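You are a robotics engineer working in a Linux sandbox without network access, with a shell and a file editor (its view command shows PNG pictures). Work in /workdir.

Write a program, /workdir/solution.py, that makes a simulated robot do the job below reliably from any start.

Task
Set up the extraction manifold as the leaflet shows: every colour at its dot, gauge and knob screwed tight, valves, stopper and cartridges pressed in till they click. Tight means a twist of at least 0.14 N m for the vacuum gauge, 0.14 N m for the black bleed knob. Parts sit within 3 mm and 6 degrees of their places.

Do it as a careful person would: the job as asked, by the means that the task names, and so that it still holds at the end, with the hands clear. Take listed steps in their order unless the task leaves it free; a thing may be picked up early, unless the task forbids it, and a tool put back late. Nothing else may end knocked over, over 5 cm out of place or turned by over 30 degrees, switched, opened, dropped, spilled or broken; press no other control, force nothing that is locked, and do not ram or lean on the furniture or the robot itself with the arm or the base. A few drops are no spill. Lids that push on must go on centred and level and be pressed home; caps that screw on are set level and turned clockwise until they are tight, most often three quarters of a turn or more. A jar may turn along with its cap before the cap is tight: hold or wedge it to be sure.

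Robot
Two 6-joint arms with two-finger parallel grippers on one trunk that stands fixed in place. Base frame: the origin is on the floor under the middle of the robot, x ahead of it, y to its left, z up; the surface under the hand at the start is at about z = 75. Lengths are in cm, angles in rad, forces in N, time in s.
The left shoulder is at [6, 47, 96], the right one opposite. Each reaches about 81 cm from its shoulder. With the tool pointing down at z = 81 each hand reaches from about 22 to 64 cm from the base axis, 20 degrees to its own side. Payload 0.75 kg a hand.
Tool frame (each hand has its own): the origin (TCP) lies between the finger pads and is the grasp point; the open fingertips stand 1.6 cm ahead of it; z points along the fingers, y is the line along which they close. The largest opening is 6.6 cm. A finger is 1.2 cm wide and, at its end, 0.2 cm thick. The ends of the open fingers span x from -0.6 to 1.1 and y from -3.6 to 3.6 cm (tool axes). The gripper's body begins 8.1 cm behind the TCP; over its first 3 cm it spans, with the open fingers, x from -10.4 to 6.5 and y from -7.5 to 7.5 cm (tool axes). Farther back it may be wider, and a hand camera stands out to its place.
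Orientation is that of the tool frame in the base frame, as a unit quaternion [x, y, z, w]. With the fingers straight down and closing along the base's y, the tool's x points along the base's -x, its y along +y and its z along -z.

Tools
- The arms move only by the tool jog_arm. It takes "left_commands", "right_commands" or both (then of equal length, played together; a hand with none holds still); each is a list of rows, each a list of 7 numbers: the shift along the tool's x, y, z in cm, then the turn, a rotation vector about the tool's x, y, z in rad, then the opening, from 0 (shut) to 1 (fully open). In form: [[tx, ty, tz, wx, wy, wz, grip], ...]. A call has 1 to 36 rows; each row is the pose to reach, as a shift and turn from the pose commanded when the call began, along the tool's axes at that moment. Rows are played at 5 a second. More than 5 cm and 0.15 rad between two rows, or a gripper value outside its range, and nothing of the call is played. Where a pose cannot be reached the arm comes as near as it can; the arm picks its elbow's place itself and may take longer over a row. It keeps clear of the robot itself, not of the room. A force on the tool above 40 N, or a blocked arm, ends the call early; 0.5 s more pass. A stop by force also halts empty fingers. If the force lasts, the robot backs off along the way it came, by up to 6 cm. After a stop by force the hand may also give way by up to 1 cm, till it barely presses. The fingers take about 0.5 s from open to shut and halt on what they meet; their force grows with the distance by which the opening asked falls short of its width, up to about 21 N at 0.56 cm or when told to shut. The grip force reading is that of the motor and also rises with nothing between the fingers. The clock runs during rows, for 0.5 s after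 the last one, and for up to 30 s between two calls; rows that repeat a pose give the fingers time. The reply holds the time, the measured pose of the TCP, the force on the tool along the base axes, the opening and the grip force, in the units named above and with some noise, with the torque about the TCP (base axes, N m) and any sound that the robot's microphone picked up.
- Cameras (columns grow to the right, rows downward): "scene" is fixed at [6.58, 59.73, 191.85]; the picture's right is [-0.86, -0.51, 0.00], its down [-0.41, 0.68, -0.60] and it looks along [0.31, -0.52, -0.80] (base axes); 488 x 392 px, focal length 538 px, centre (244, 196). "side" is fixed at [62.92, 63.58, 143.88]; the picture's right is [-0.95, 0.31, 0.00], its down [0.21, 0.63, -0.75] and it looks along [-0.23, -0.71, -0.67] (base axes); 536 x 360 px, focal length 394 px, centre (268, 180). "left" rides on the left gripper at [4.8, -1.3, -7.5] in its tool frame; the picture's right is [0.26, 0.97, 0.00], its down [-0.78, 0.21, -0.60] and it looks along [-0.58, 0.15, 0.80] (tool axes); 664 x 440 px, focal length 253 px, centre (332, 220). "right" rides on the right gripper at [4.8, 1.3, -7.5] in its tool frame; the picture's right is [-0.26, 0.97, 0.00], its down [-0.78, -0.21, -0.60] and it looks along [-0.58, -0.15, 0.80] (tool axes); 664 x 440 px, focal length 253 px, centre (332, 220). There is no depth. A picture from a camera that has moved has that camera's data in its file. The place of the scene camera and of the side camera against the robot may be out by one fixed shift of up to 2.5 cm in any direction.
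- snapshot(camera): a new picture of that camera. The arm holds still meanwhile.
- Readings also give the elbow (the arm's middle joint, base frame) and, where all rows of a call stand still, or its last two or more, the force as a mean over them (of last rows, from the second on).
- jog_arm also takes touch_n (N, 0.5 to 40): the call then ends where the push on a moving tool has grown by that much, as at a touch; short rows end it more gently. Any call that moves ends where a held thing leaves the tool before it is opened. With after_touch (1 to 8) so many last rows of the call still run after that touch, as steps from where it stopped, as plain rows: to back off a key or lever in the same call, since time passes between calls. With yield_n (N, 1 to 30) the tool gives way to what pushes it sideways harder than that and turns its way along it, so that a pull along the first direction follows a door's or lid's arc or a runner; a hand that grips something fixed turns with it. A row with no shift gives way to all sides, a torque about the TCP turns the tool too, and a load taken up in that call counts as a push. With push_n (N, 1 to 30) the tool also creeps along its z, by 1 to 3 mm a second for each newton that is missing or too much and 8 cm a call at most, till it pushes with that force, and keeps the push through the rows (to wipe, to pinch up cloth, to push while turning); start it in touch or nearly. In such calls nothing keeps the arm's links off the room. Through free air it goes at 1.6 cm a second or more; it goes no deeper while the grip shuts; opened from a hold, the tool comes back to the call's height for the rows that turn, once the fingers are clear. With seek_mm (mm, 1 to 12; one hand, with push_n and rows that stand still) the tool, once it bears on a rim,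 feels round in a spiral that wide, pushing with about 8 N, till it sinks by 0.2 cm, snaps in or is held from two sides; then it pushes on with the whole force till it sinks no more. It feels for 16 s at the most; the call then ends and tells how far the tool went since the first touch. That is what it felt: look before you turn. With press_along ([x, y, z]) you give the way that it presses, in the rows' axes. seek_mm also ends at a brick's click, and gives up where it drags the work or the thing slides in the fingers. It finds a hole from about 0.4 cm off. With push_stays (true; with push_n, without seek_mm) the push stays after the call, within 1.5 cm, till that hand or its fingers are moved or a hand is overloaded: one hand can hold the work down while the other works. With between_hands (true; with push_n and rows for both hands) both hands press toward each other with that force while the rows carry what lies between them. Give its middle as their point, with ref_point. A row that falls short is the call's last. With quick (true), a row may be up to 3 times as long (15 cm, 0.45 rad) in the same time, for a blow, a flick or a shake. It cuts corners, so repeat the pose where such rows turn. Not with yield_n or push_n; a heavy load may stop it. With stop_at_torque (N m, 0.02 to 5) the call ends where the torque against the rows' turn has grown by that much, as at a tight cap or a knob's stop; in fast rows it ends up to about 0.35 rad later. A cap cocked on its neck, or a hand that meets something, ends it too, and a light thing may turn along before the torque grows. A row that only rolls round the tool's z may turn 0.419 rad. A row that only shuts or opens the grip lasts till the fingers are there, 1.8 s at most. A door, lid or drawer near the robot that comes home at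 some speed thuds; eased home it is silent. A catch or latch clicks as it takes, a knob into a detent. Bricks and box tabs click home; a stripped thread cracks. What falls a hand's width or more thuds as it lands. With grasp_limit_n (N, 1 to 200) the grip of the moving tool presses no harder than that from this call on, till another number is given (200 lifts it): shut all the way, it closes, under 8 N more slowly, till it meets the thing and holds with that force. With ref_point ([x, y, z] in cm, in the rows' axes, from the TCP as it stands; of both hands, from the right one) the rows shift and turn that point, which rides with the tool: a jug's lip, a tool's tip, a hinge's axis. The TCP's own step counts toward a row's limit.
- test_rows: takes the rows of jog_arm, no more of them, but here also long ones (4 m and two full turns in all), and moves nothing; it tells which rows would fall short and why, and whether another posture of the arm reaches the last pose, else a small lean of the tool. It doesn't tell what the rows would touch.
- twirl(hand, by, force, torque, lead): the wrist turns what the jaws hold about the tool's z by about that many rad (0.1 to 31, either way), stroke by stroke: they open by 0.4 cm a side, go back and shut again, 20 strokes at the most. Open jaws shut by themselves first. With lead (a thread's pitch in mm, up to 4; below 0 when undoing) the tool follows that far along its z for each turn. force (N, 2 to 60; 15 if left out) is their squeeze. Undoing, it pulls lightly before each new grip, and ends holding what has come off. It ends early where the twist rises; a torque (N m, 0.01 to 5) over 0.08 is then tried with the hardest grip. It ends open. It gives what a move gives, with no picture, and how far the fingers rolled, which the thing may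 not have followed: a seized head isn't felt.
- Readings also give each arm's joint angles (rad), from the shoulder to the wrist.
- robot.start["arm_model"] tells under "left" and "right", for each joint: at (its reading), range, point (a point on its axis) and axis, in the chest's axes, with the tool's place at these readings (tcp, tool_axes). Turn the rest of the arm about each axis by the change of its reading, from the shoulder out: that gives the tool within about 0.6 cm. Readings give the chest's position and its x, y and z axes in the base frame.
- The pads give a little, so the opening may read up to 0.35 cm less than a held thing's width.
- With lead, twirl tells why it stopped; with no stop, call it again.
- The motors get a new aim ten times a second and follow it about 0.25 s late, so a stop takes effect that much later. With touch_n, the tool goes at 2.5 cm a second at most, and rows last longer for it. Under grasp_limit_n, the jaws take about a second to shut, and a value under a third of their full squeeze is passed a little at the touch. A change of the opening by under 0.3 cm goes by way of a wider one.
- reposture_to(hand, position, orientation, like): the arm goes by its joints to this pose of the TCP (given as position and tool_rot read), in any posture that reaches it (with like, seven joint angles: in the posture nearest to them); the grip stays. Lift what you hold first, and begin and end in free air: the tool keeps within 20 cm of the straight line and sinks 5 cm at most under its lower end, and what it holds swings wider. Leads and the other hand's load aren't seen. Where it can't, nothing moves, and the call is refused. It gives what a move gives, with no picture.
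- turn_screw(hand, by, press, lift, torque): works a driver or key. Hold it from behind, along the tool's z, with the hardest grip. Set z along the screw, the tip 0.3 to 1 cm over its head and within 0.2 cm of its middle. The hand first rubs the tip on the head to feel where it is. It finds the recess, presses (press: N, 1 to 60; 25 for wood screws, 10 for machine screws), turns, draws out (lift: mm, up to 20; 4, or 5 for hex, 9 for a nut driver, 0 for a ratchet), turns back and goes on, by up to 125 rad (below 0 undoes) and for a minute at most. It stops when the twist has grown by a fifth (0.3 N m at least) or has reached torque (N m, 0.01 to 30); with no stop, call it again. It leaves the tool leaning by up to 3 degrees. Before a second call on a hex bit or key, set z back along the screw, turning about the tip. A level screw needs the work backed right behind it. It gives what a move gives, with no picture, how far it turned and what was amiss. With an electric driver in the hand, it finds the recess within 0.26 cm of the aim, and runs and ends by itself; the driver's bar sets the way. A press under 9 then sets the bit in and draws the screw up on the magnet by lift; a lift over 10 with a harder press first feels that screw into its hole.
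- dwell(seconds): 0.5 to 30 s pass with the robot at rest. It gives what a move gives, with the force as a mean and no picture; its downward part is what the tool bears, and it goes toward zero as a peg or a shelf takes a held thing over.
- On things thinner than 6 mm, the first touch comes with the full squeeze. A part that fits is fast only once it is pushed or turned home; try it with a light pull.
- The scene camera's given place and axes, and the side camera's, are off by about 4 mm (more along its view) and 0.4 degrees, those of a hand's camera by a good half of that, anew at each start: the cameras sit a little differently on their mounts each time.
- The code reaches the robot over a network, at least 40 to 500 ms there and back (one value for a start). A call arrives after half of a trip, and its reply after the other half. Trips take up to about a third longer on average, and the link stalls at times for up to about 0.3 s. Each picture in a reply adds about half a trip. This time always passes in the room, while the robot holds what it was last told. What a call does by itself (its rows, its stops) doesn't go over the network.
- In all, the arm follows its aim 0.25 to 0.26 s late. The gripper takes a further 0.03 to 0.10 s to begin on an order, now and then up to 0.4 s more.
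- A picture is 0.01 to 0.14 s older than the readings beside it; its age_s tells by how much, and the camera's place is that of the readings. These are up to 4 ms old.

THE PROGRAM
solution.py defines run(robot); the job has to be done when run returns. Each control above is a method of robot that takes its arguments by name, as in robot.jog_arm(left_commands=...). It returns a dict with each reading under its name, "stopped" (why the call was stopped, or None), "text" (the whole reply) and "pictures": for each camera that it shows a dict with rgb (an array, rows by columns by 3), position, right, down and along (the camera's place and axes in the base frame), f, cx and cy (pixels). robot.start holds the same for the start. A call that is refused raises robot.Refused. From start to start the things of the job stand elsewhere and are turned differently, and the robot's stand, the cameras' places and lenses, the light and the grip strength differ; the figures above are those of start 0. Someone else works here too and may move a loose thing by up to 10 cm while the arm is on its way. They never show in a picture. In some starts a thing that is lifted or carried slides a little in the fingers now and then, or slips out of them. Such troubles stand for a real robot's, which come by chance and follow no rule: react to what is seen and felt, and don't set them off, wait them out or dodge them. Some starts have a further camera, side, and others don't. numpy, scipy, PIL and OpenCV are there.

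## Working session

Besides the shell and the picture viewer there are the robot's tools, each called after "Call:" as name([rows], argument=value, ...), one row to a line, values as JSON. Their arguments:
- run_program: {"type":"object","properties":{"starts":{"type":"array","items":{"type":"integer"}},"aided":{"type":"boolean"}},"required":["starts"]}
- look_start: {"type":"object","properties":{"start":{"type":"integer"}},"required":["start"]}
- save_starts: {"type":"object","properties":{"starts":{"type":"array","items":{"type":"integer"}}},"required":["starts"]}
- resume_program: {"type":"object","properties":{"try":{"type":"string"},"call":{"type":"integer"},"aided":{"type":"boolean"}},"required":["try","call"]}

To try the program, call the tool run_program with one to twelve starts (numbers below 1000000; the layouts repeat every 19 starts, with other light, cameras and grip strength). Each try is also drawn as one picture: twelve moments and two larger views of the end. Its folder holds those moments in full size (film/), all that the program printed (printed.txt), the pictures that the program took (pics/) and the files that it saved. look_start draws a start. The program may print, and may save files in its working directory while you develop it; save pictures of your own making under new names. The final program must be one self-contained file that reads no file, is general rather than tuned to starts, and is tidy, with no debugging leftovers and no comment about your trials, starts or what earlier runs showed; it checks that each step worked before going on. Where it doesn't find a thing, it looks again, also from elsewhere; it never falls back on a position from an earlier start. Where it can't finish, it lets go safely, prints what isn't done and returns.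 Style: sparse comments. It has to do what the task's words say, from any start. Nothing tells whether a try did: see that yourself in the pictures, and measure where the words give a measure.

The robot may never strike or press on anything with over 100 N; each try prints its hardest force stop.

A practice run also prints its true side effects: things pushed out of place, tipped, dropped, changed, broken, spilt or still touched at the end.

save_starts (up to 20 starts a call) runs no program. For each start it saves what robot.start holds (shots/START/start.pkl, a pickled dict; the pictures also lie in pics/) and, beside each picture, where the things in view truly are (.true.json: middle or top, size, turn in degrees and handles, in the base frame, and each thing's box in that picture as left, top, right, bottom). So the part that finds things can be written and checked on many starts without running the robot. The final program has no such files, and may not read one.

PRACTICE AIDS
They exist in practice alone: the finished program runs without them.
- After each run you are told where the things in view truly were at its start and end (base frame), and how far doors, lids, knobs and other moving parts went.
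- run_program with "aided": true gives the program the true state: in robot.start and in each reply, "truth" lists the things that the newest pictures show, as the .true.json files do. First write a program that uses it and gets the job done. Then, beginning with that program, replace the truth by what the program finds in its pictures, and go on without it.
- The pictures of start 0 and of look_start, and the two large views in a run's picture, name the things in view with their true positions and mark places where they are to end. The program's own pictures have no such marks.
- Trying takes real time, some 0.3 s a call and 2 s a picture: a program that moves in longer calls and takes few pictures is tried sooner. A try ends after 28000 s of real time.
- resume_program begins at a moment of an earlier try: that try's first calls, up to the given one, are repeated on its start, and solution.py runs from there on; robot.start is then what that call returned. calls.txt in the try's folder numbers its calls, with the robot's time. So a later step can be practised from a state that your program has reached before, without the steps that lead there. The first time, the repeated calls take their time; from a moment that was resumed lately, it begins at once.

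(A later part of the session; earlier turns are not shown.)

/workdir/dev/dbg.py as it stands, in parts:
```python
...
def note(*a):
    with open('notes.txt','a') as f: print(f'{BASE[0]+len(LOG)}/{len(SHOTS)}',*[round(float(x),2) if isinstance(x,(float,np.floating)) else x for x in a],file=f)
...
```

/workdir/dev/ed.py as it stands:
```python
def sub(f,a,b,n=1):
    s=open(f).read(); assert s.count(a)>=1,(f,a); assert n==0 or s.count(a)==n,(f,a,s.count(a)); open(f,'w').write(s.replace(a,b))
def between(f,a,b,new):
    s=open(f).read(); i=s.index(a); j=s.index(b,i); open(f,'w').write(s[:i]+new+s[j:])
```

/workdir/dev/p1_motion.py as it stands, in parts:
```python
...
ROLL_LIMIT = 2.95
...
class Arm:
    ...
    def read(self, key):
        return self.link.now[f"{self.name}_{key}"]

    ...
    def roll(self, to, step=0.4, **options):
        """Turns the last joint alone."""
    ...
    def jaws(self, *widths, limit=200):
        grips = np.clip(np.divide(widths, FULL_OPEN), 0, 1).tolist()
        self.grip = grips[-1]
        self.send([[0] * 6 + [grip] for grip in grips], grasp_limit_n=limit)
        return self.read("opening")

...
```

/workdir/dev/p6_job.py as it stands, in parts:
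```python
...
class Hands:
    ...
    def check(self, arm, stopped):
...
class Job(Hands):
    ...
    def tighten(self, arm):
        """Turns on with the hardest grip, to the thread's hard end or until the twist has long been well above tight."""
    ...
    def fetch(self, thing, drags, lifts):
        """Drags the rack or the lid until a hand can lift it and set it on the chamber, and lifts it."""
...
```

Call:
run_program(starts=[148,146,142,138,139,143,133,121])

```text
start 148: the program ran to its end; ended at 451 s after 270 calls; force stops 0; side effects: none; picture: runs/037_start148/film.png
truly, at the start (base frame, cm): glass vacuum chamber middle [40.8, -8.2, 80.5], turned -86.0 degrees; white tube rack middle [56.8, -23.9, 79.3], turned -90.0 degrees; manifold lid middle [64.8, 5.6, 76.7], turned -90.0 degrees; red banded collection tube middle [60.8, 23.5, 79.8], turned -90.0 degrees; yellow banded collection tube middle [49.4, 23.5, 79.8], turned -90.0 degrees; green banded collection tube middle [64.6, 23.5, 79.8], turned -90.0 degrees; blue banded collection tube middle [53.2, 23.5, 79.8], turned -90.0 degrees; purple banded collection tube middle [57.0, 23.5, 79.8], turned -90.0 degrees; red flow valve middle [51.8, -38.0, 77.4], turned -90.0 degrees; red banded sorbent cartridge middle [65.1, -45.5, 78.8], turned -90.0 degrees; yellow flow valve middle [63.2, -38.0, 77.4], turned -90.0 degrees; yellow banded sorbent cartridge middle [57.5, -45.5, 78.8], turned -90.0 degrees; green flow valve middle [48.0, -38.0, 77.4], turned -90.0 degrees; green banded sorbent cartridge middle [53.7, -45.5, 78.8], turned -90.0 degrees; blue flow valve middle [67.0, -38.0, 77.4], turned -90.0 degrees; blue banded sorbent cartridge middle [61.3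, -45.5, 78.8], turned -90.0 degrees
truly, at the end (base frame, cm): glass vacuum chamber middle [26.0, 11.6, 80.5], turned -87.0 degrees; white tube rack middle [56.8, -23.9, 79.3], turned -90.0 degrees; manifold lid middle [64.8, 5.6, 76.7], turned -90.0 degrees; red banded collection tube middle [60.8, 23.5, 79.8], turned -90.0 degrees; yellow banded collection tube middle [49.4, 23.5, 79.8], turned -90.0 degrees; green banded collection tube middle [64.6, 23.5, 79.8], turned -90.0 degrees; blue banded collection tube middle [53.2, 23.5, 79.8], turned -90.0 degrees; purple banded collection tube middle [57.0, 23.5, 79.8], turned -90.0 degrees; red flow valve middle [51.8, -38.0, 77.4], turned -90.0 degrees; red banded sorbent cartridge middle [65.1, -45.5, 78.8], turned -90.0 degrees; yellow flow valve middle [63.2, -38.0, 77.4], turned -90.0 degrees; yellow banded sorbent cartridge middle [57.5, -45.5, 78.8], turned -90.0 degrees; green flow valve middle [48.0, -38.0, 77.4], turned -90.0 degrees; green banded sorbent cartridge middle [53.7, -45.5, 78.8], turned -90.0 degrees; blue flow valve middle [67.0, -38.0, 77.4], turned -90.0 degrees; blue banded sorbent cartridge middle [61.3, -45.5, 78.8], turned -90.0 degrees

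start 146: the program ran to its end; ended at 408 s after 263 calls; force stops 0; side effects: none; picture: runs/037_start146/film.png
truly, at the start (base frame, cm): glass vacuum chamber middle [31.7, -22.2, 80.5], turned -89.0 degrees; white tube rack middle [54.9, -14.0, 79.3], turned -92.0 degrees; manifold lid middle [64.3, 12.4, 76.7], turned -96.0 degrees; red banded collection tube middle [60.8, 28.5, 79.8], turned -90.0 degrees; yellow banded collection tube middle [49.4, 28.5, 79.8], turned -90.0 degrees; green banded collection tube middle [64.6, 28.5, 79.8], turned -90.0 degrees; blue banded collection tube middle [53.2, 28.5, 79.8], turned -90.0 degrees; purple banded collection tube middle [57.0, 28.5, 79.8], turned -90.0 degrees; red flow valve middle [51.8, -33.0, 77.4], turned -90.0 degrees; red banded sorbent cartridge middle [65.1, -40.5, 78.8], turned -90.0 degrees; yellow flow valve middle [63.2, -33.0, 77.4], turned -90.0 degrees; yellow banded sorbent cartridge middle [57.5, -40.5, 78.8], turned -90.0 degrees; green flow valve middle [48.0, -33.0, 77.4], turned -90.0 degrees; green banded sorbent cartridge middle [53.7, -40.5, 78.8], turned -90.0 degrees; blue flow valve middle [67.0, -33.0, 77.4], turned -90.0 degrees; blue banded sorbent cartridge middle [61.3, -40.5, 78.8], turned -90.0 degrees
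truly, at the end (base frame, cm): glass vacuum chamber middle [25.4, 11.3, 80.5], turned -90.0 degrees; white tube rack middle [54.9, -14.0, 79.3], turned -92.0 degrees; manifold lid middle [64.3, 12.4, 76.7], turned -96.0 degrees; red banded collection tube middle [60.8, 28.5, 79.8], turned -90.0 degrees; yellow banded collection tube middle [49.4, 28.5, 79.8], turned -90.0 degrees; green banded collection tube middle [64.6, 28.5, 79.8], turned -90.0 degrees; blue banded collection tube middle [53.2, 28.5, 79.8], turned -90.0 degrees; purple banded collection tube middle [57.0, 28.5, 79.8], turned -90.0 degrees; red flow valve middle [51.8, -33.0, 77.4], turned -90.0 degrees; red banded sorbent cartridge middle [65.1, -40.5, 78.8], turned -90.0 degrees; yellow flow valve middle [63.2, -33.0, 77.4], turned -90.0 degrees; yellow banded sorbent cartridge middle [57.5, -40.5, 78.8], turned -90.0 degrees; green flow valve middle [48.0, -33.0, 77.4], turned -90.0 degrees; green banded sorbent cartridge middle [53.7, -40.5, 78.8], turned -90.0 degrees; blue flow valve middle [67.0, -33.0, 77.4], turned -90.0 degrees; blue banded sorbent cartridge middle [61.3, -40.5, 78.8], turned -90.0 degrees

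start 142: the program ran to its end; ended at 451 s after 284 calls; force stops 0; side effects: none; picture: runs/037_start142/film.png
truly, at the start (base frame, cm): glass vacuum chamber middle [44.5, -9.2, 80.5], turned -94.0 degrees; white tube rack middle [58.5, -14.9, 79.3], turned -94.0 degrees; manifold lid middle [63.7, 13.7, 76.7], turned -87.0 degrees; red banded collection tube middle [60.8, 28.5, 79.8], turned -90.0 degrees; yellow banded collection tube middle [49.4, 28.5, 79.8], turned -90.0 degrees; green banded collection tube middle [64.6, 28.5, 79.8], turned -90.0 degrees; blue banded collection tube middle [53.2, 28.5, 79.8], turned -90.0 degrees; purple banded collection tube middle [57.0, 28.5, 79.8], turned -90.0 degrees; red flow valve middle [51.8, -33.0, 77.4], turned -90.0 degrees; red banded sorbent cartridge middle [65.1, -40.5, 78.8], turned -90.0 degrees; yellow flow valve middle [63.2, -33.0, 77.4], turned -90.0 degrees; yellow banded sorbent cartridge middle [57.5, -40.5, 78.8], turned -90.0 degrees; green flow valve middle [48.0, -33.0, 77.4], turned -90.0 degrees; green banded sorbent cartridge middle [53.7, -40.5, 78.8], turned -90.0 degrees; blue flow valve middle [67.0, -33.0, 77.4], turned -90.0 degrees; blue banded sorbent cartridge middle [61.3, -40.5, 78.8], turned -90.0 degrees
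truly, at the end (base frame, cm): glass vacuum chamber middle [26.2, 11.9, 80.5], turned -95.0 degrees; white tube rack middle [58.5, -14.9, 79.3], turned -94.0 degrees; manifold lid middle [63.7, 13.7, 76.7], turned -87.0 degrees; red banded collection tube middle [60.8, 28.5, 79.8], turned -90.0 degrees; yellow banded collection tube middle [49.4, 28.5, 79.8], turned -90.0 degrees; green banded collection tube middle [64.6, 28.5, 79.8], turned -90.0 degrees; blue banded collection tube middle [53.2, 28.5, 79.8], turned -90.0 degrees; purple banded collection tube middle [57.0, 28.5, 79.8], turned -90.0 degrees; red flow valve middle [51.8, -33.0, 77.4], turned -90.0 degrees; red banded sorbent cartridge middle [65.1, -40.5, 78.8], turned -90.0 degrees; yellow flow valve middle [63.2, -33.0, 77.4], turned -90.0 degrees; yellow banded sorbent cartridge middle [57.5, -40.5, 78.8], turned -90.0 degrees; green flow valve middle [48.0, -33.0, 77.4], turned -90.0 degrees; green banded sorbent cartridge middle [53.7, -40.5, 78.8], turned -90.0 degrees; blue flow valve middle [67.0, -33.0, 77.4], turned -90.0 degrees; blue banded sorbent cartridge middle [61.3, -40.5, 78.8], turned -90.0 degrees

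start 138: the program ran to its end; ended at 536 s after 297 calls; force stops 0; side effects: none; picture: runs/037_start138/film.png
truly, at the start (base frame, cm): glass vacuum chamber middle [42.0, -15.3, 80.5], turned 62.0 degrees; white tube rack middle [63.4, -28.7, 79.3], turned -83.0 degrees; manifold lid middle [63.5, -0.7, 76.7], turned -90.0 degrees; red banded collection tube middle [60.8, 18.5, 79.8], turned -90.0 degrees; yellow banded collection tube middle [49.4, 18.5, 79.8], turned -90.0 degrees; green banded collection tube middle [64.6, 18.5, 79.8], turned -90.0 degrees; blue banded collection tube middle [53.2, 18.5, 79.8], turned -90.0 degrees; purple banded collection tube middle [57.0, 18.5, 79.8], turned -90.0 degrees; red flow valve middle [51.8, -43.0, 77.4], turned -90.0 degrees; red banded sorbent cartridge middle [65.1, -50.5, 78.8], turned -90.0 degrees; yellow flow valve middle [63.2, -43.0, 77.4], turned -90.0 degrees; yellow banded sorbent cartridge middle [57.5, -50.5, 78.8], turned -90.0 degrees; green flow valve middle [48.0, -43.0, 77.4], turned -90.0 degrees; green banded sorbent cartridge middle [53.7, -50.5, 78.8], turned -90.0 degrees; blue flow valve middle [67.0, -43.0, 77.4], turned -90.0 degrees; blue banded sorbent cartridge middle [61.3, -50.5, 78.8], turned -90.0 degrees
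truly, at the end (base frame, cm): glass vacuum chamber middle [26.6, 12.6, 80.5], turned 81.0 degrees; white tube rack middle [63.4, -28.7, 79.3], turned -83.0 degrees; manifold lid middle [63.5, -0.7, 76.7], turned -90.0 degrees; red banded collection tube middle [60.8, 18.5, 79.8], turned -90.0 degrees; yellow banded collection tube middle [49.4, 18.5, 79.8], turned -90.0 degrees; green banded collection tube middle [64.6, 18.5, 79.8], turned -90.0 degrees; blue banded collection tube middle [53.2, 18.5, 79.8], turned -90.0 degrees; purple banded collection tube middle [57.0, 18.5, 79.8], turned -90.0 degrees; red flow valve middle [51.8, -43.0, 77.4], turned -90.0 degrees; red banded sorbent cartridge middle [65.1, -50.5, 78.8], turned -90.0 degrees; yellow flow valve middle [63.2, -43.0, 77.4], turned -90.0 degrees; yellow banded sorbent cartridge middle [57.5, -50.5, 78.8], turned -90.0 degrees; green flow valve middle [48.0, -43.0, 77.4], turned -90.0 degrees; green banded sorbent cartridge middle [53.7, -50.5, 78.8], turned -90.0 degrees; blue flow valve middle [67.0, -43.0, 77.4], turned -90.0 degrees; blue banded sorbent cartridge middle [61.3, -50.5, 78.8], turned -90.0 degrees

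start 139: the program ran to its end; ended at 457 s after 276 calls; force stops 0; side effects: none; picture: runs/037_start139/film.png
truly, at the start (base frame, cm): glass vacuum chamber middle [35.1, -14.7, 80.5], turned 8.0 degrees; white tube rack middle [60.6, -15.5, 79.3], turned -103.0 degrees; manifold lid middle [47.3, 4.6, 76.7], turned 176.0 degrees; red banded collection tube middle [60.8, 28.5, 79.8], turned -90.0 degrees; yellow banded collection tube middle [49.4, 28.5, 79.8], turned -90.0 degrees; green banded collection tube middle [64.6, 28.5, 79.8], turned -90.0 degrees; blue banded collection tube middle [53.2, 28.5, 79.8], turned -90.0 degrees; purple banded collection tube middle [57.0, 28.5, 79.8], turned -90.0 degrees; red flow valve middle [51.8, -33.0, 77.4], turned -90.0 degrees; red banded sorbent cartridge middle [65.1, -40.5, 78.8], turned -90.0 degrees; yellow flow valve middle [63.2, -33.0, 77.4], turned -90.0 degrees; yellow banded sorbent cartridge middle [57.5, -40.5, 78.8], turned -90.0 degrees; green flow valve middle [48.0, -33.0, 77.4], turned -90.0 degrees; green banded sorbent cartridge middle [53.7, -40.5, 78.8], turned -90.0 degrees; blue flow valve middle [67.0, -33.0, 77.4], turned -90.0 degrees; blue banded sorbent cartridge middle [61.3, -40.5, 78.8], turned -90.0 degrees
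truly, at the end (base frame, cm): glass vacuum chamber middle [25.7, 11.0, 80.5], turned -91.0 degrees; white tube rack middle [60.6, -15.5, 79.3], turned -103.0 degrees; manifold lid middle [47.3, 4.6, 76.7], turned 176.0 degrees; red banded collection tube middle [60.8, 28.5, 79.8], turned -90.0 degrees; yellow banded collection tube middle [49.4, 28.5, 79.8], turned -90.0 degrees; green banded collection tube middle [64.6, 28.5, 79.8], turned -90.0 degrees; blue banded collection tube middle [53.2, 28.5, 79.8], turned -90.0 degrees; purple banded collection tube middle [57.0, 28.5, 79.8], turned -90.0 degrees; red flow valve middle [51.8, -33.0, 77.4], turned -90.0 degrees; red banded sorbent cartridge middle [65.1, -40.5, 78.8], turned -90.0 degrees; yellow flow valve middle [63.2, -33.0, 77.4], turned -90.0 degrees; yellow banded sorbent cartridge middle [57.5, -40.5, 78.8], turned -90.0 degrees; green flow valve middle [48.0, -33.0, 77.4], turned -90.0 degrees; green banded sorbent cartridge middle [53.7, -40.5, 78.8], turned -90.0 degrees; blue flow valve middle [67.0, -33.0, 77.4], turned -90.0 degrees; blue banded sorbent cartridge middle [61.3, -40.5, 78.8], turned -90.0 degrees

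start 143: the program ran to its end; ended at 471 s after 302 calls; force stops 0; side effects: none; picture: runs/037_start143/film.png
truly, at the start (base frame, cm): glass vacuum chamber middle [38.2, -8.6, 80.5], turned 29.0 degrees; white tube rack middle [42.7, -31.2, 79.3], turned -168.0 degrees; manifold lid middle [64.3, 2.7, 76.7], turned -86.0 degrees; red banded collection tube middle [60.8, 18.5, 79.8], turned -90.0 degrees; yellow banded collection tube middle [49.4, 18.5, 79.8], turned -90.0 degrees; green banded collection tube middle [64.6, 18.5, 79.8], turned -90.0 degrees; blue banded collection tube middle [53.2, 18.5, 79.8], turned -90.0 degrees; purple banded collection tube middle [57.0, 18.5, 79.8], turned -90.0 degrees; red flow valve middle [51.8, -43.0, 77.4], turned -90.0 degrees; red banded sorbent cartridge middle [65.1, -50.5, 78.8], turned -90.0 degrees; yellow flow valve middle [63.2, -43.0, 77.4], turned -90.0 degrees; yellow banded sorbent cartridge middle [57.5, -50.5, 78.8], turned -90.0 degrees; green flow valve middle [48.0, -43.0, 77.4], turned -90.0 degrees; green banded sorbent cartridge middle [53.7, -50.5, 78.8], turned -90.0 degrees; blue flow valve middle [67.0, -43.0, 77.4], turned -90.0 degrees; blue banded sorbent cartridge middle [61.3, -50.5, 78.8], turned -90.0 degrees
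truly, at the end (base frame, cm): glass vacuum chamber middle [24.4, 12.1, 80.5], turned 87.0 degrees; white tube rack middle [42.7, -31.2, 79.3], turned -168.0 degrees; manifold lid middle [64.3, 2.7, 76.7], turned -86.0 degrees; red banded collection tube middle [60.8, 18.5, 79.8], turned -90.0 degrees; yellow banded collection tube middle [49.4, 18.5, 79.8], turned -90.0 degrees; green banded collection tube middle [64.6, 18.5, 79.8], turned -90.0 degrees; blue banded collection tube middle [53.2, 18.5, 79.8], turned -90.0 degrees; purple banded collection tube middle [57.0, 18.5, 79.8], turned -90.0 degrees; red flow valve middle [51.8, -43.0, 77.4], turned -90.0 degrees; red banded sorbent cartridge middle [65.1, -50.5, 78.8], turned -90.0 degrees; yellow flow valve middle [63.2, -43.0, 77.4], turned -90.0 degrees; yellow banded sorbent cartridge middle [57.5, -50.5, 78.8], turned -90.0 degrees; green flow valve middle [48.0, -43.0, 77.4], turned -90.0 degrees; green banded sorbent cartridge middle [53.7, -50.5, 78.8], turned -90.0 degrees; blue flow valve middle [67.0, -43.0, 77.4], turned -90.0 degrees; blue banded sorbent cartridge middle [61.3, -50.5, 78.8], turned -90.0 degrees

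start 133: the program ran to its end; ended at 426 s after 276 calls; force stops 0; side effects: none; picture: runs/037_start133/film.png
truly, at the start (base frame, cm): glass vacuum chamber middle [37.6, -6.0, 80.5], turned 60.0 degrees; white tube rack middle [64.5, -13.2, 79.3], turned 87.0 degrees; manifold lid middle [65.0, 11.6, 76.7], turned -91.0 degrees; red banded collection tube middle [60.8, 28.5, 79.8], turned -90.0 degrees; yellow banded collection tube middle [49.4, 28.5, 79.8], turned -90.0 degrees; green banded collection tube middle [64.6, 28.5, 79.8], turned -90.0 degrees; blue banded collection tube middle [53.2, 28.5, 79.8], turned -90.0 degrees; purple banded collection tube middle [57.0, 28.5, 79.8], turned -90.0 degrees; red flow valve middle [51.8, -33.0, 77.4], turned -90.0 degrees; red banded sorbent cartridge middle [65.1, -40.5, 78.8], turned -90.0 degrees; yellow flow valve middle [63.2, -33.0, 77.4], turned -90.0 degrees; yellow banded sorbent cartridge middle [57.5, -40.5, 78.8], turned -90.0 degrees; green flow valve middle [48.0, -33.0, 77.4], turned -90.0 degrees; green banded sorbent cartridge middle [53.7, -40.5, 78.8], turned -90.0 degrees; blue flow valve middle [67.0, -33.0, 77.4], turned -90.0 degrees; blue banded sorbent cartridge middle [61.3, -40.5, 78.8], turned -90.0 degrees
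truly, at the end (base frame, cm): glass vacuum chamber middle [27.3, 12.0, 80.5], turned 90.0 degrees; white tube rack middle [64.5, -13.2, 79.3], turned 87.0 degrees; manifold lid middle [65.0, 11.6, 76.7], turned -91.0 degrees; red banded collection tube middle [60.8, 28.5, 79.8], turned -90.0 degrees; yellow banded collection tube middle [49.4, 28.5, 79.8], turned -90.0 degrees; green banded collection tube middle [64.6, 28.5, 79.8], turned -90.0 degrees; blue banded collection tube middle [53.2, 28.5, 79.8], turned -90.0 degrees; purple banded collection tube middle [57.0, 28.5, 79.8], turned -90.0 degrees; red flow valve middle [51.8, -33.0, 77.4], turned -90.0 degrees; red banded sorbent cartridge middle [65.1, -40.5, 78.8], turned -90.0 degrees; yellow flow valve middle [63.2, -33.0, 77.4], turned -90.0 degrees; yellow banded sorbent cartridge middle [57.5, -40.5, 78.8], turned -90.0 degrees; green flow valve middle [48.0, -33.0, 77.4], turned -90.0 degrees; green banded sorbent cartridge middle [53.7, -40.5, 78.8], turned -90.0 degrees; blue flow valve middle [67.0, -33.0, 77.4], turned -90.0 degrees; blue banded sorbent cartridge middle [61.3, -40.5, 78.8], turned -90.0 degrees

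start 121: the program ran to its end; ended at 508 s after 287 calls; force stops 0; side effects: none; picture: runs/037_start121/film.png
truly, at the start (base frame, cm): glass vacuum chamber middle [42.3, -11.9, 80.5], turned -97.0 degrees; white tube rack middle [60.3, -27.7, 79.3], turned 54.0 degrees; manifold lid middle [64.2, 2.0, 76.7], turned -91.0 degrees; red banded collection tube middle [60.8, 18.5, 79.8], turned -90.0 degrees; yellow banded collection tube middle [49.4, 18.5, 79.8], turned -90.0 degrees; green banded collection tube middle [64.6, 18.5, 79.8], turned -90.0 degrees; blue banded collection tube middle [53.2, 18.5, 79.8], turned -90.0 degrees; purple banded collection tube middle [57.0, 18.5, 79.8], turned -90.0 degrees; red flow valve middle [51.8, -43.0, 77.4], turned -90.0 degrees; red banded sorbent cartridge middle [65.1, -50.5, 78.8], turned -90.0 degrees; yellow flow valve middle [63.2, -43.0, 77.4], turned -90.0 degrees; yellow banded sorbent cartridge middle [57.5, -50.5, 78.8], turned -90.0 degrees; green flow valve middle [48.0, -43.0, 77.4], turned -90.0 degrees; green banded sorbent cartridge middle [53.7, -50.5, 78.8], turned -90.0 degrees; blue flow valve middle [67.0, -43.0, 77.4], turned -90.0 degrees; blue banded sorbent cartridge middle [61.3, -50.5, 78.8], turned -90.0 degrees
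truly, at the end (base frame, cm): glass vacuum chamber middle [26.1, 11.9, 80.5], turned -92.0 degrees; white tube rack middle [60.3, -27.7, 79.3], turned 54.0 degrees; manifold lid middle [64.2, 2.0, 76.7], turned -91.0 degrees; red banded collection tube middle [60.8, 18.5, 79.8], turned -90.0 degrees; yellow banded collection tube middle [49.4, 18.5, 79.8], turned -90.0 degrees; green banded collection tube middle [64.6, 18.5, 79.8], turned -90.0 degrees; blue banded collection tube middle [53.2, 18.5, 79.8], turned -90.0 degrees; purple banded collection tube middle [57.0, 18.5, 79.8], turned -90.0 degrees; red flow valve middle [51.8, -43.0, 77.4], turned -90.0 degrees; red banded sorbent cartridge middle [65.1, -50.5, 78.8], turned -90.0 degrees; yellow flow valve middle [63.2, -43.0, 77.4], turned -90.0 degrees; yellow banded sorbent cartridge middle [57.5, -50.5, 78.8], turned -90.0 degrees; green flow valve middle [48.0, -43.0, 77.4], turned -90.0 degrees; green banded sorbent cartridge middle [53.7, -50.5, 78.8], turned -90.0 degrees; blue flow valve middle [67.0, -43.0, 77.4], turned -90.0 degrees; blue banded sorbent cartridge middle [61.3, -50.5, 78.8], turned -90.0 degrees
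```

```bash
cd /workdir/runs; for d in 037_*; do echo "== $d"; grep -E -A1 "tighten|not tight|undo|TROUBLE|heard" $d/notes.txt | grep -v -E "look|^--" | cut -d' ' -f2- | cut -c1-210; done
```

```text
== 037_start121
tighten 31.2 [0.09 0.25 0.24 0.47 0.71]
undo [-0.    0.03  0.08  0.12  0.17  0.23  0.27  0.34  0.38  0.43  0.5   0.54  0.58  0.64  0.68  0.74]
undo [-0.13  0.22  0.23  0.38  0.32  0.21  0.24  0.11  0.19  0.18 -0.    0.12  0.13 -0.03  0.13 -0.01]
tighten 31.7 [0.11 0.19 0.21 0.2  0.29 0.28 0.31 0.28 0.3  0.34 0.33 0.31 0.36 0.73]
undo [0.   0.02 0.08 0.13 0.18 0.23 0.28 0.33 0.39 0.44 0.49 0.54 0.59 0.64 0.69 0.74]
undo [-0.04  0.31  0.28  0.26  0.22  0.22  0.19  0.14  0.14  0.1   0.11  0.13  0.08  0.12  0.08  0.08]
== 037_start133
tighten 30.9 [0.06 0.28 0.25 0.41 0.49]
undo [0.   0.04 0.09 0.14 0.19 0.25 0.3  0.35 0.4  0.46 0.5  0.56 0.6  0.66 0.7  0.76]
undo [0.08 0.31 0.29 0.28 0.26 0.23 0.21 0.12 0.09 0.04 0.09 0.06 0.07 0.06 0.12 0.05]
tighten 31.6 [0.1  0.45 0.62]
undo [-0.    0.01  0.06  0.11  0.16  0.21  0.27  0.31  0.37  0.43  0.48  0.53  0.58  0.63  0.68  0.73]
undo [-0.13  0.34  0.35  0.36  0.3   0.26  0.27  0.21  0.17  0.07  0.06  0.17  0.05  0.05  0.06  0.04]
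== 037_start138
tighten 22.2 [0.13 0.17 0.19 0.2  0.23 0.21 0.25 0.26 0.23 0.19 0.3  0.23 0.3  0.27 0.31 0.31 0.36 0.38 0.43]
undo [0.   0.06 0.1  0.16 0.2  0.26 0.31 0.36 0.41 0.47 0.52 0.57 0.62 0.67 0.72 0.77]
undo [0.22 0.28 0.29 0.27 0.21 0.22 0.19 0.14 0.11 0.11 0.09 0.04 0.08 0.08 0.1  0.08]
tighten 22.0 [0.15 0.27 0.26 0.24 0.25 0.48 0.53]
undo [0.   0.04 0.09 0.14 0.19 0.24 0.29 0.35 0.4  0.45 0.5  0.55 0.6  0.66 0.7  0.75]
undo [-0.08  0.21  0.31  0.32  0.21  0.22  0.24  0.19  0.18  0.11  0.11  0.08  0.11  0.07  0.09  0.11]
== 037_start139
tighten 31.6 [0.12 0.26 0.44 0.49]
undo [0.   0.03 0.09 0.14 0.19 0.24 0.29 0.35 0.4  0.45 0.49 0.55 0.6  0.65 0.7  0.75]
undo [0.08 0.28 0.27 0.25 0.23 0.2  0.13 0.13 0.19 0.17 0.12 0.12 0.11 0.09 0.08 0.12]
tighten 31.4 [0.13 0.19 0.23 0.25 0.25 0.26 0.24 0.28 0.31 0.32 0.29 0.31 0.33 0.45]
undo [0.01 0.05 0.1  0.15 0.2  0.25 0.31 0.35 0.4  0.46 0.51 0.56 0.61 0.66 0.71 0.76]
undo [0.22 0.28 0.26 0.28 0.25 0.21 0.18 0.14 0.16 0.1  0.05 0.08 0.06 0.07 0.13 0.06]
== 037_start142
tighten 31.4 [0.04 0.17 0.17 0.16 0.19 0.19 0.21 0.26 0.36 0.27 0.26 0.24 0.36 0.55]
undo [0.   0.03 0.09 0.14 0.19 0.24 0.29 0.34 0.4  0.45 0.5  0.55 0.6  0.65 0.7  0.75]
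undo [ 0.09  0.27  0.26  0.29  0.29  0.17  0.2   0.13  0.13  0.07  0.04  0.12  0.07  0.06  0.05 -0.  ]
tighten 30.7 [0.09 0.23 0.26 0.24 0.24 0.29 0.26 0.3  0.3  0.29 0.28 0.28 0.57 0.67]
undo [0.   0.03 0.08 0.13 0.18 0.24 0.28 0.34 0.39 0.44 0.49 0.53 0.59 0.64 0.69 0.74]
undo [-0.06  0.26  0.29  0.28  0.28  0.23  0.26  0.21  0.16  0.17  0.13  0.12  0.12  0.11  0.08  0.12]
== 037_start143
tighten 31.5 [0.06 0.31 0.32 0.33 0.28 0.44 0.45]
undo [0.   0.04 0.09 0.15 0.2  0.25 0.3  0.35 0.4  0.46 0.51 0.56 0.61 0.66 0.71 0.76]
undo [0.21 0.31 0.32 0.31 0.29 0.23 0.24 0.16 0.13 0.05 0.12 0.08 0.07 0.03 0.06 0.1 ]
tighten 31.5 [0.1  0.14 0.18 0.21 0.23 0.23 0.25 0.27 0.23 0.26 0.34 0.42]
undo [0.01 0.05 0.1  0.15 0.2  0.25 0.3  0.36 0.41 0.46 0.51 0.56 0.61 0.66 0.71 0.76]
undo [0.07 0.21 0.27 0.24 0.25 0.16 0.2  0.18 0.16 0.15 0.11 0.14 0.14 0.13 0.15 0.11]
== 037_start146
tighten 20.3 [0.13 0.33 0.41 0.43]
undo [0.   0.05 0.1  0.15 0.21 0.26 0.31 0.36 0.41 0.46 0.51 0.56 0.61 0.67 0.71 0.76]
undo [ 0.15  0.21  0.23  0.29  0.2   0.19  0.2   0.06 -0.01  0.08  0.    0.1   0.08  0.02  0.12  0.12]
tighten 20.3 [0.07 0.15 0.2  0.19 0.22 0.23 0.27 0.24 0.27 0.3  0.28 0.25 0.31 0.32 0.28 0.39 0.47]
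undo [0.   0.04 0.08 0.14 0.19 0.24 0.29 0.34 0.39 0.45 0.5  0.55 0.6  0.65 0.7  0.75]
undo [0.11 0.31 0.33 0.3  0.26 0.25 0.23 0.19 0.19 0.16 0.1  0.1  0.12 0.08 0.07 0.09]
== 037_start148
tighten 22.3 [0.06 0.42 0.5 ]
undo [0.   0.03 0.1  0.14 0.18 0.24 0.28 0.35 0.39 0.44 0.51 0.55 0.6  0.66 0.7  0.76]
undo [0.06 0.31 0.36 0.37 0.38 0.25 0.29 0.17 0.27 0.22 0.06 0.12 0.06 0.01 0.1  0.05]
tighten 22.3 [0.07 0.16 0.21 0.2  0.27 0.27 0.24 0.24 0.26 0.28 0.27 0.27 0.34 0.48]
undo [0.   0.04 0.09 0.14 0.19 0.25 0.31 0.35 0.41 0.46 0.5  0.56 0.6  0.66 0.71 0.76]
undo [0.2  0.26 0.29 0.27 0.2  0.19 0.17 0.13 0.13 0.09 0.08 0.05 0.05 0.05 0.01 0.07]
```

```bash
cd /workdir/dev; python - <<'E'
from ed import *
f='p6_job.py'
between(f,'    def tighten(self, arm):','    def fetch(','''    def tighten(self, arm):
        """Turns on with the hardest grip, to the thread's hard end or until the twist has long been well above tight."""
        arm.jaws(0)
        twists = []
        while arm.command[5] < ROLL_LIMIT:
            self.check(arm, arm.roll(arm.command[5] + 0.02))
            twists.append(arm.twist)
            at_end = len(twists) > 1 and twists[-1] > 0.42 and sum(twists[-2:]) > 0.75
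            if at_end or (len(twists) >= 30 and np.mean(twists[-30:]) > 0.21):
                note('tighten', arm.read('grip_force'), np.array(twists))  #D
                return True
            if len(twists) > 8 and np.mean(twists[-6:]) < 0.1:
                break
        note('not tight', np.array(twists))  #D
        return False

''')
E
cat p2_vision.py p5_room.py
```

```text
# ---------------------------------------------------------------- solid models

class Solid:
    """A box (half sizes) or an upright cylinder (radius, radius, half height) in its own frame."""

    def __init__(self, round_, T, half, colour, weight=1., opaque=True):
        self.round, self.T, self.half = round_, T, np.array(half, float)
        self.colour, self.weight, self.opaque = np.array(colour, float), weight, opaque
        self.mark = False

    def moved(self, T):
        out = copy.copy(self)
        out.T = T @ self.T
        return out

    def telling(self):
        """Flags a solid by which its thing is told from others, and one end from the other."""
        self.mark = True
        return self

    def edges(self, eye, f):
        """Points and tangents along its edges and outline, some four pixels apart."""
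        e, (a, b, c) = at(inv(self.T), eye), self.half
        gap = 4 * max(np.linalg.norm(e), 5.) / f
        points, tangents = [], []

        def line(p, axis, half):
            n = int(np.clip(2 * half / gap, 1, 36))
            t = np.eye(3)[axis]
            points.append(p + np.outer((np.arange(n) + 0.5) / n * 2 - 1, t) * half)
            tangents.append(np.tile(t, (n, 1)))

        if self.round:
            n = int(np.clip(2 * np.pi * a / gap, 10, 40))
            ring = np.arange(n) * 2 * np.pi / n
            out = np.c_[np.cos(ring), np.sin(ring), np.zeros(n)]
            for s in (1, -1) if c > 0.02 else (1,):
                seen = (s * e[2] > c) | (out @ e > a)
                points.append((out * a + [0, 0, s * c])[seen])
                tangents.append(np.cross(UP, out)[seen])
            if c > 0.1 and np.hypot(*e[:2]) > a * 1.05:
                for s in (1, -1):
                    line(a * flat(heading(e) + s * np.arccos(a / np.hypot(*e[:2]))), 2, c)
        else:
            for axis in range(3):
                i, j = (axis + 1) % 3, (axis + 2) % 3
                for si in (1, -1):
                    for sj in (1, -1):
                        if si * e[i] > self.half[i] or sj * e[j] > self.half[j]:
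                            p = np.zeros(3)
                            p[i], p[j] = si * self.half[i], sj * self.half[j]
                            line(p, axis, self.half[axis])
        if not points:
            return np.zeros((0, 3)), np.zeros((0, 3))
        return at(self.T, np.vstack(points)), np.vstack(tangents) @ self.T[:3, :3].T

    def hit(self, eye, rays):
        """Distance along each ray to the solid (inf for a miss) and how far the face there looks up."""
        e, d = at(inv(self.T), eye), rays @ self.T[:3, :3]
        d = np.where(np.abs(d) < 1e-9, 1e-9, d)
        near = -e / d - self.half / np.abs(d)
        far = -e / d + self.half / np.abs(d)
        if self.round:
            a, b = (d[:, :2] ** 2).sum(1), d[:, :2] @ e[:2]
            square = b * b - a * (e[:2] @ e[:2] - self.half[0] ** 2)
            root = np.sqrt(np.maximum(square, 0))
            near[:, 0] = near[:, 1] = np.where(square > 0, (-b - root) / a, np.inf)
            far[:, 0] = far[:, 1] = (-b + root) / a
        t, face = near.max(1), near.argmax(1)
        return np.where((t < far.min(1)) & (t > 0), t, np.inf), np.abs(self.T[2, face])


def box(x, y, z, colour, weight=1., opaque=True):
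    x, y, z = (np.array((-v, v) if np.isscalar(v) else v, float) for v in (x, y, z))
    return Solid(False, frame([x.mean(), y.mean(), z.mean()]), np.abs(np.diff([x, y, z])[:, 0]) / 2,
                 colour, weight, opaque)


def drum(x, y, z, radius, colour, weight=1., opaque=True):
    return Solid(True, frame([x, y, np.mean(z)]), [radius, radius, (z[1] - z[0]) / 2], colour, weight, opaque)


def spot(x, y, z, radius, colour, weight=1.):
    return drum(x, y, (z - 0.01, z + 0.01), radius, colour, weight)


def rod(a, b, radius, colour, weight=1.):
    a, b = np.array(a, float), np.array(b, float)
    z = unit(b - a)
    return Solid(True, frame((a + b) / 2, np.c_[np.cross(UP, z), UP, z]),
                 [radius, radius, np.linalg.norm(b - a) / 2], colour, weight)


def placed(solids, T, weight=1.):
    out = [s.moved(T) for s in solids]
    for s in out:
        s.weight *= weight
    return out


def trace(solids, eye, rays):
    """Distance, index and expected colour of what each ray meets."""
    depth, which = np.full(len(rays), np.inf), np.full(len(rays), -1)
    colour = np.tile(np.array(BENCH, float), (len(rays), 1))
    clear = []
    for k, s in enumerate(solids):
        to = s.T[:3, 3] - eye
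        maybe = np.flatnonzero(to @ to - (rays @ to) ** 2 < s.half @ s.half)
        if not len(maybe):
            continue
        t, up = s.hit(eye, rays[maybe])
        if not s.opaque:
            clear.append((s, maybe, t))
            continue
        front = t < depth[maybe]
        i = maybe[front]
        depth[i], which[i], colour[i] = t[front], k, np.outer(0.78 + 0.22 * up[front], s.colour)
    for s, maybe, t in clear:
        colour[maybe[t < depth[maybe]]] *= s.colour
    return depth, which, colour


# ---------------------------------------------------------------- pictures

def ramp(value, nought, one):
    return np.clip((value - nought) / (one - nought), 0, 1)


class Shot:
    """A picture with its colours scaled to the bench, its camera, and the pixels that fingers leave free."""

    def __init__(self, picture):
        rgb = np.asarray(picture["rgb"], np.float32)
        self.f, self.centre = picture["f"], np.array([picture["cx"], picture["cy"]]) - 0.5
        u, _, vt = np.linalg.svd(np.c_[picture["right"], picture["down"], picture["along"]])
        self.T = frame(picture["position"], u @ vt)
        coarse = cv2.resize(rgb, None, fx=0.125, fy=0.125, interpolation=cv2.INTER_AREA).reshape(-1, 3)
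        light = coarse.mean(1)
        pale = (light >= np.percentile(light, 55)) & (np.ptp(coarse, axis=1) < 0.35 * light)
        white = np.median(coarse[pale] if pale.sum() > 20 else coarse, axis=0)
        self.rgb = cv2.GaussianBlur(rgb / white * np.array(BENCH, np.float32), (0, 0), 0.7)
        self.free = np.ones(rgb.shape[:2], np.uint8)
        self.maps = {}

    def hide_fingers(self, camera_in_tool, opening):
        for side in (1, -1):
            for piece in FINGER:
                uv = self.pixels(camera_in_tool, (piece + [0, opening / 2, 0]) * [1, side, 1])
                cv2.fillConvexPoly(self.free, cv2.convexHull(np.clip(uv, -3000, 3000).astype(np.int32)), 0)
        self.free = cv2.erode(self.free, np.ones((9, 9), np.uint8))

    def likeness(self, kind):
        """From -1 to 1, how much each pixel looks like a kind of surface."""
        if kind not in self.maps:
            rgb = cv2.GaussianBlur(self.rgb, (0, 0), 2.5) if kind in ("glass", "bare") else self.rgb
            light, tint = rgb.mean(2), (rgb[..., 1] - rgb[..., 0]) / (rgb[..., 1] + rgb[..., 0] + 0.02)
            if kind == "colour":
                like = np.max([self.likeness(c) for c in COLOURS], 0) / 2 + 0.5
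            elif kind == "black":
                like = ramp(rgb.max(2), 0.45, 0.33)
            elif kind == "pale":
                like = ramp(rgb.min(2), 0.3, 0.42)
            elif kind == "glass":
                like = ramp(tint, 0.015, 0.035) * ramp(light, 0.25, 0.35)
            elif kind == "bare":
                like = ramp(tint, 0.035, 0.015)
            else:
                hue, want = rgb / (light[..., None] + 0.03), np.divide(PAINT[kind], np.mean(PAINT[kind]) + 0.03)
                hue, want = hue - hue.mean(2, keepdims=True), want - want.mean()
                along = hue @ unit(want)
                like = ramp(along / (np.linalg.norm(hue, axis=2) + 1e-6), 0.85, 0.94) * ramp(along / np.linalg.norm(want), 0.2, 0.45)
            self.maps[kind] = (2 * like - 1).astype(np.float32)
        return self.maps[kind]

    def pixels(self, C, points):
        p = at(inv(C), points)
        return p[..., :2] / np.maximum(p[..., 2:], 0.5) * self.f + self.centre

    def rays(self, C, uv):
        uv = np.atleast_2d(uv)
        return unit(np.c_[(uv - self.centre) / self.f, np.ones(len(uv))]) @ C[:3, :3].T

    def on_level(self, C, uv, z):
        d = self.rays(C, uv)
        return C[:3, 3] + d * ((z - C[2, 3]) / np.minimum(d[:, 2], -1e-3))[:, None]

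    def sees(self, uv, margin=3):
        h, w = self.free.shape
        u, v = np.round(uv).astype(int).T
        inside = (u >= margin) & (v >= margin) & (u < w - margin) & (v < h - margin)
        return inside & (self.free[np.clip(v, 0, h - 1), np.clip(u, 0, w - 1)] > 0)

    def sample(self, uv, image=None):
        uv = np.asarray(uv, np.float32)
        flat_uv = uv.reshape(-1, 2)
        n = len(flat_uv)
        grid = np.resize(flat_uv, (-(-max(n, 1) // 512), 512, 2))
        image = self.rgb if image is None else image
        out = cv2.remap(image, grid, None, cv2.INTER_LINEAR, borderMode=cv2.BORDER_REPLICATE)
        return out.reshape(-1, *image.shape[2:])[:n].reshape(*uv.shape[:-1], *image.shape[2:])


class Outline:
    """The edges of solids that a camera at C should see, with the colour step expected across each."""

    def __init__(self, shot, C, solids, least=0.12):
        eye, parts = C[:3, 3], []
        for k, s in enumerate(solids):
            if s.weight > 0:
                p, t = s.edges(eye, shot.f)
                parts.append(np.c_[p, t, np.full(len(p), k), np.arange(len(p))])
        rows = np.vstack(parts)
        rows = rows[((rows[:, :3] - eye) @ C[:3, 2] > 2) & shot.sees(shot.pixels(C, rows[:, :3]))]
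        points, owner = rows[:, :3], rows[:, 6].astype(int)
        uv = shot.pixels(C, points)
        along = shot.pixels(C, points + 0.01 * rows[:, 3:6]) - uv
        normal = unit(along[:, ::-1] * [1, -1] + 1e-12)
        reach = np.linalg.norm(points - eye, axis=1)
        offsets = np.array([-1.8, -0.35, 0.35, 1.8])
        depth, which, colour = trace(solids, eye, shot.rays(C, (uv + offsets[:, None, None] * normal).reshape(-1, 2)))
        depth, which, colour = depth.reshape(4, -1), which.reshape(4, -1), colour.reshape(4, -1, 3)
        step = colour[2] - colour[1]
        size = np.linalg.norm(step, axis=1)
        clean = np.linalg.norm(colour[0] - colour[1], axis=1) + np.linalg.norm(colour[3] - colour[2], axis=1)
        clear = np.array([not s.opaque for s in solids])[owner]
        keep = (size > least) & (clean < 0.5 * size) & (depth[1:3].min(0) > reach - 0.12 - 0.004 * reach) & \
            ((which[1:3] == owner).any(0) | clear)
        self.points, self.normal, self.owner, self.index = points[keep], normal[keep], owner[keep], rows[keep, 7]
        self.step, self.size = unit(step[keep]), size[keep]
        self.weight = np.array([s.weight for s in solids])[self.owner] * np.minimum(1, self.size / 0.4)

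    def measure(self, shot, uv, window):
        """Offset along each normal to the matching edge in the picture, and how clear that edge is."""
        s = np.arange(-window - 1, window + 1.01, 0.5)
        line = uv[:, None] + s[:, None] * self.normal[:, None]
        side = self.normal[:, None, ::-1] * [1, -1]
        profile = (shot.sample(line) + shot.sample(line + side) + shot.sample(line - side)) / 3
        rise = profile[:, 2:] - profile[:, :-2]
        s = s[1:-1]
        slope = (rise * self.step[:, None]).sum(2)
        match = slope * np.clip(slope / (np.linalg.norm(rise, axis=2) + 1e-6), 0, 1) ** 2 / self.size[:, None]
        peak = (slope[:, 1:-1] >= slope[:, :-2]) & (slope[:, 1:-1] > slope[:, 2:])
        merit = np.minimum(match[:, 1:-1], 0.22) * peak * np.exp(-0.5 * (s[1:-1] / (0.8 * window)) ** 2)
        k, i = merit.argmax(1) + 1, np.arange(len(uv))
        a, b, c = slope[i, k - 1], slope[i, k], slope[i, k + 1]
        offset = s[k] + 0.25 * np.clip((a - c) / np.minimum(a - 2 * b + c, -1e-6), -1, 1)
        found = uv + offset[:, None] * self.normal
        clarity = np.clip((match[i, k] - 0.03) / 0.1, 0, 1) * (merit.max(1) > 0) * shot.sees(found)
        return offset, clarity

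    def best_mix(self, shot, uv, modes, widest):
        """How much of each mode, a motion in the picture by one sigma, makes the outline fit best."""
        pick = np.argsort(-self.weight * (0.5 + np.arange(len(uv)) * 0.618 % 1))[:180]
        size = np.sqrt((modes ** 2).sum(1).mean(0)) + 1e-6
        span = np.minimum(2.5 * size, widest)
        stride = 1.2
        while np.prod(2 * np.round(span / stride) + 1) > 9000:
            stride *= 1.15
        steps = [np.arange(-n, n + 1) * stride / s for n, s in zip(np.round(span / stride), size)]
        mixes = np.stack(np.meshgrid(*steps), -1).reshape(-1, len(size))
        mixes = mixes[((mixes * size / np.maximum(span, stride)) ** 2).sum(1) < 1.3]
        soft = cv2.GaussianBlur(shot.rgb, (0, 0), 0.55 * stride)
        spots = uv[pick] + np.einsum("nik,mk->mni", modes[pick], mixes)
        across = (0.5 * stride + 0.6) * self.normal[pick]
        rise = shot.sample(spots + across, soft) - shot.sample(spots - across, soft)
        slope = (rise * self.step[pick]).sum(2)
        match = slope * (slope / (np.linalg.norm(rise, axis=2) + 1e-6)) ** 2 / self.size[pick]
        score = np.clip(match, -0.1, 0.3) @ self.weight[pick]
        return mixes[np.argmax(score * (1 - 0.024 * (mixes ** 2).sum(1)))]


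class Fit:
    """Moves a body, within a covariance about the pivot, until its edges lie on those of the picture."""

    def __init__(self, shot, C, body, T, covariance, pivot, others=(), widest=30):
        prior, x = np.linalg.inv(covariance + 1e-10 * np.eye(6)), np.zeros(6)
        others = placed(others, np.eye(4), 0.)
        self.T, self.pivot, self.share, self.count, self.expected = T, pivot, 0., 0., 0.

        def outline():
            line = Outline(shot, C, placed(body, nudged(T, x, pivot)) + others)
            local = at(inv(nudged(T, x, pivot)), line.points)
            uv = [shot.pixels(C, at(nudged(T, x + dx, pivot), local)) for dx in np.r_[np.eye(6) * 1e-4, np.zeros((1, 6))]]
            return line, uv[6], np.stack([(p - uv[6]) * 1e4 for p in uv[:6]], -1)

        line, uv, J = outline()
        if len(uv) < 12:
            return
        root = np.linalg.cholesky(covariance + 1e-10 * np.eye(6))
        root = root @ np.linalg.svd((J @ root).reshape(-1, 6), full_matrices=False)[2][:4].T
        x = root @ line.best_mix(shot, uv, J @ root, widest)
        for window in (4, 3, 2, 1.5):
            line, uv, J = outline()
            if len(uv) < 12:
                return
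            offset, clarity = line.measure(shot, uv, window)
            J = (J * line.normal[:, :, None]).sum(1)
            left = offset
            for scale in (window, window / 2, max(window / 4, 0.5), max(window / 5, 0.45)):
                w = line.weight * clarity / (1 + (left / scale) ** 2) ** 2 / 0.9 ** 2
                self.information = J.T @ (J * w[:, None])
                dx = np.linalg.solve(self.information + prior, J.T @ (w * offset) - prior @ x)
                left = offset - J @ dx
            x = x + dx
        self.left, self.clarity = left, clarity  #D
        self.outline, self.good = line, (np.abs(left) < 0.9) * clarity
        self.T, self.x, self.pull = nudged(T, x, pivot), x, (self.information + prior) @ x
        self.covariance = np.linalg.inv(self.information + prior)
        self.count, self.expected = float(self.good @ line.weight), float(line.weight.sum())
        self.share = self.count / self.expected


# ---------------------------------------------------------------- room to move

PLATFORM, BACK, WRIST_REACH = 17.5, 72.5, 58.4


def shell(solids):
    """Points spread through the solids' boxes."""
    grids = [np.meshgrid(*[np.linspace(-h, h, int(h / 1.1) + 2) for h in s.half]) for s in solids]
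    return np.vstack([at(s.T, np.stack(g, -1).reshape(-1, 3)) for s, g in zip(solids, grids)])


def hand_points(opening):
    """Points on the outside of the fingers and the underside of the gripper, in the tool frame."""
    points = [[x, y, -8.1] for x in np.linspace(-10.4, 6.5, 7) for y in np.linspace(-7.5, 7.5, 6)]
    for t in (0, 0.15, 0.3, 0.5, 0.75, 1):
        points += [[x, side * (opening / 2 + y), 1.7 - 7.7 * t] for side in (1, -1) for y in (0.9 * t, 0.2 + 2.9 * t)
                   for x in np.linspace(-0.2 - 2.9 * t, 0.8 + 1.6 * t, 3)]
    return np.array(points)


class Ground:
    """A map of how high things stand, each grown sideways by a margin."""
    CELL, CORNER = 0.2, np.array([0., -70.])

    def __init__(self, world, margin, *without):
        self.top = np.full((450, 700), world.bench, np.float32)
        self.top[:int(PLATFORM / self.CELL)] += 8.5
        self.top[int(BACK / self.CELL):] += 6
        ring = np.array([flat(a)[:2] for a in np.arange(12) * np.pi / 6])
        blocks = []
        for s in world.scenery(*without, *(arm.load for arm in world.arms), blocks=True):
            outline = ring if s.round else np.array([[1, 1], [1, -1], [-1, -1], [-1, 1]])
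            blocks.append(at(s.T, np.array([[*p, z] for p in outline for z in (1, -1)]) * s.half))
        for points in sorted(blocks, key=lambda p: p[:, 2].max()):
            cells = ((points[:, None, :2] + margin * ring).reshape(-1, 2) - self.CORNER) / self.CELL
            hull = cv2.convexHull(np.round(cells[:, ::-1] * 16).astype(np.int32))
            cv2.fillConvexPoly(self.top, hull, float(points[:, 2].max()), shift=4)

    def depth(self, points):
        """How far each point lies under the top of what stands there."""
        cells = np.round((points[..., :2] - self.CORNER) / self.CELL).astype(int)
        return self.top[np.clip(cells[..., 0], 0, 449), np.clip(cells[..., 1], 0, 699)] - points[..., 2]


def carried(states, points, level):
    """Points of a level thing at each of the states (x, y, yaw)."""
    c, s = np.cos(states[..., 2:]), np.sin(states[..., 2:])
    x, y, z = np.asarray(points, float).T
    return np.stack([states[..., :1] + c * x - s * y, states[..., 1:2] + s * x + c * y, level + z + 0 * c], -1)


class Grip:
    """A way to take hold of a thing. `motion` is free, slide, or the point about which it then swings."""

    def __init__(self, arm, point, facing, lean, width, opening, motion="free"):
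        self.arm, self.facing, self.lean, self.motion = arm, facing, lean, motion
        self.T, self.width, self.opening = pinch(np.array(point, float), facing, lean), width, opening
        self.points = at(self.T, hand_points(opening))

    def strain(self, states, level):
        """By how many cm the arm falls short at each state, and how awkward it is there."""
        wrist = carried(states, [at(self.T, [0, 0, -HAND])], level)[..., 0, :] - self.arm.shoulder
        roll = np.abs(wrap(states[..., 2] + self.facing - np.arctan2(wrist[..., 1], wrist[..., 0])))
        far = np.linalg.norm(wrist, axis=-1)
        short = np.maximum(far - WRIST_REACH, 0) + np.maximum(24 - far, 0) + 10 * np.maximum(roll - (1.1 if self.lean else 2.7), 0)
        return short, roll + 6 * self.lean + np.maximum(far - WRIST_REACH + 2, 0)

    def ways(self, state, wish, rng, n=48):
        """Ways along which the thing might be dragged, as states."""
        t = np.linspace(0, 1, 13)[:, None]
        if self.motion not in ("free", "slide"):
            square = wrap(2 * (wish[2] - state[2])) / 2
            turn = np.r_[square, square - np.sign(square) * np.pi, rng.uniform(-1.3, 1.3, 10)][:, None, None] * t
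            pivot = carried(state, [self.motion], 0)[0]
            around = np.concatenate([np.broadcast_to(pivot[:2], (*turn.shape[:2], 2)), state[2] + turn], -1)
            return np.concatenate([carried(around, [np.negative(self.motion)], 0)[..., 0, :2], state[2] + turn], -1)
        step = np.c_[rng.normal(0, 1, (n, 2)) * rng.uniform(2, 14, (n, 1)), rng.normal(0, 0.3, n) * (rng.random(n) < 0.6)]
        step[:6] = np.outer(rng.uniform(-14, 14, 6), flat(state[2]))
        step[6:24, :2] = (wish[:2] - state[:2]) * rng.uniform(0.1, 1, (18, 1)) + 0.3 * step[6:24, :2]
        step[6, :2] = wish[:2] - state[:2]
        return state + step[:, None] * [1, 1, self.motion == "free"] * t


def plan_drag(world, thing, grips, wish, shortfall, seed):
    """The first grip of a cheap series of drags that brings the shortfall to nought, and its way."""
    hard, soft = Ground(world, 0.15, thing), Ground(world, 1.6, thing)
    body = shell(thing.blocks)
    body = body[np.argsort(body[:, 2], kind="stable")] + [0, 0, 0.2]
    body = body[np.unique(np.round(body[:, :2] / 1.2), axis=0, return_index=True)[1]]
    rng, level = np.random.default_rng(seed), world.bench + thing.level

    def rubbing(states, points):
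        points = carried(states, points, level)
        return 10 * np.sqrt((hard.depth(points) > 0).sum(-1)) + np.sqrt((soft.depth(points) > 0).sum(-1))

    def effort(grip, states):
        short, awkward = grip.strain(states, level)
        return np.where(short > 0, 1e3, awkward + rubbing(states, grip.points))

    beam, best = [(0., 0., world.x[world.index[thing]], [])], None
    for _ in range(5):
        grown = []
        for _, cost, state, legs in beam:
            last = legs[-1][0] if legs else None
            usable = [g for g in grips if g.strain(state, level)[0] == 0]
            for grip in sorted(usable, key=lambda g: effort(g, state) - 100 * (g is last))[:3 if legs and len(usable) > 30 else 12]:
                ways = grip.ways(state, wish, rng)
                step, rub = np.abs(ways[:, -1] - state), rubbing(ways, body)
                length = np.hypot(step[:, 0], step[:, 1]) + 10 * step[:, 2]
                costs = cost + (2 if grip is last else 12) + effort(grip, ways).max(1) * (0.5 if grip is last else 1) + \
                    length * (0.15 + 0.1 * rub.mean(1)) + np.maximum(rub.max(1) - rub[:, 0], 0) + rub[:, -1]
                if grip.motion == "slide":
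                    arm_of_pull = np.sin(np.arctan2(*(ways[:, -1] - state)[:, 1::-1].T) - state[2] - heading(grip.T[:2, 3]))
                    costs += np.minimum(length, 5) * np.maximum(np.abs(arm_of_pull) * np.hypot(*grip.T[:2, 3]) - 1.8, 0)
                short = shortfall(ways[:, -1])
                ranks = costs + 2.5 * short + 10 * (short > 0)
                for k in np.argsort(ranks)[:4]:
                    node = (ranks[k], costs[k], ways[k, -1], legs + [(grip, ways[k])])
                    if short[k] > 0:
                        grown.append(node)
                    elif best is None or node[0] < best[0]:
                        best = node
        spots = {}
        for node in sorted(grown, key=lambda node: node[0]):
            if node[1] < (best[0] - 5 if best else 500):
                spots.setdefault(tuple(np.round(node[2] / [4, 4, 0.4])), node)
        beam = list(spots.values())[:24]
    if best is None or best[0] > 500:
        raise Trouble(f"there is no way to drag the {thing.name}")
    grip, way = best[3][0][0], []
    plan_drag.best = best  #D
    for other, states in best[3]:
        if other is not grip:
            break
        way += list(states[1:])
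    return grip, way
```

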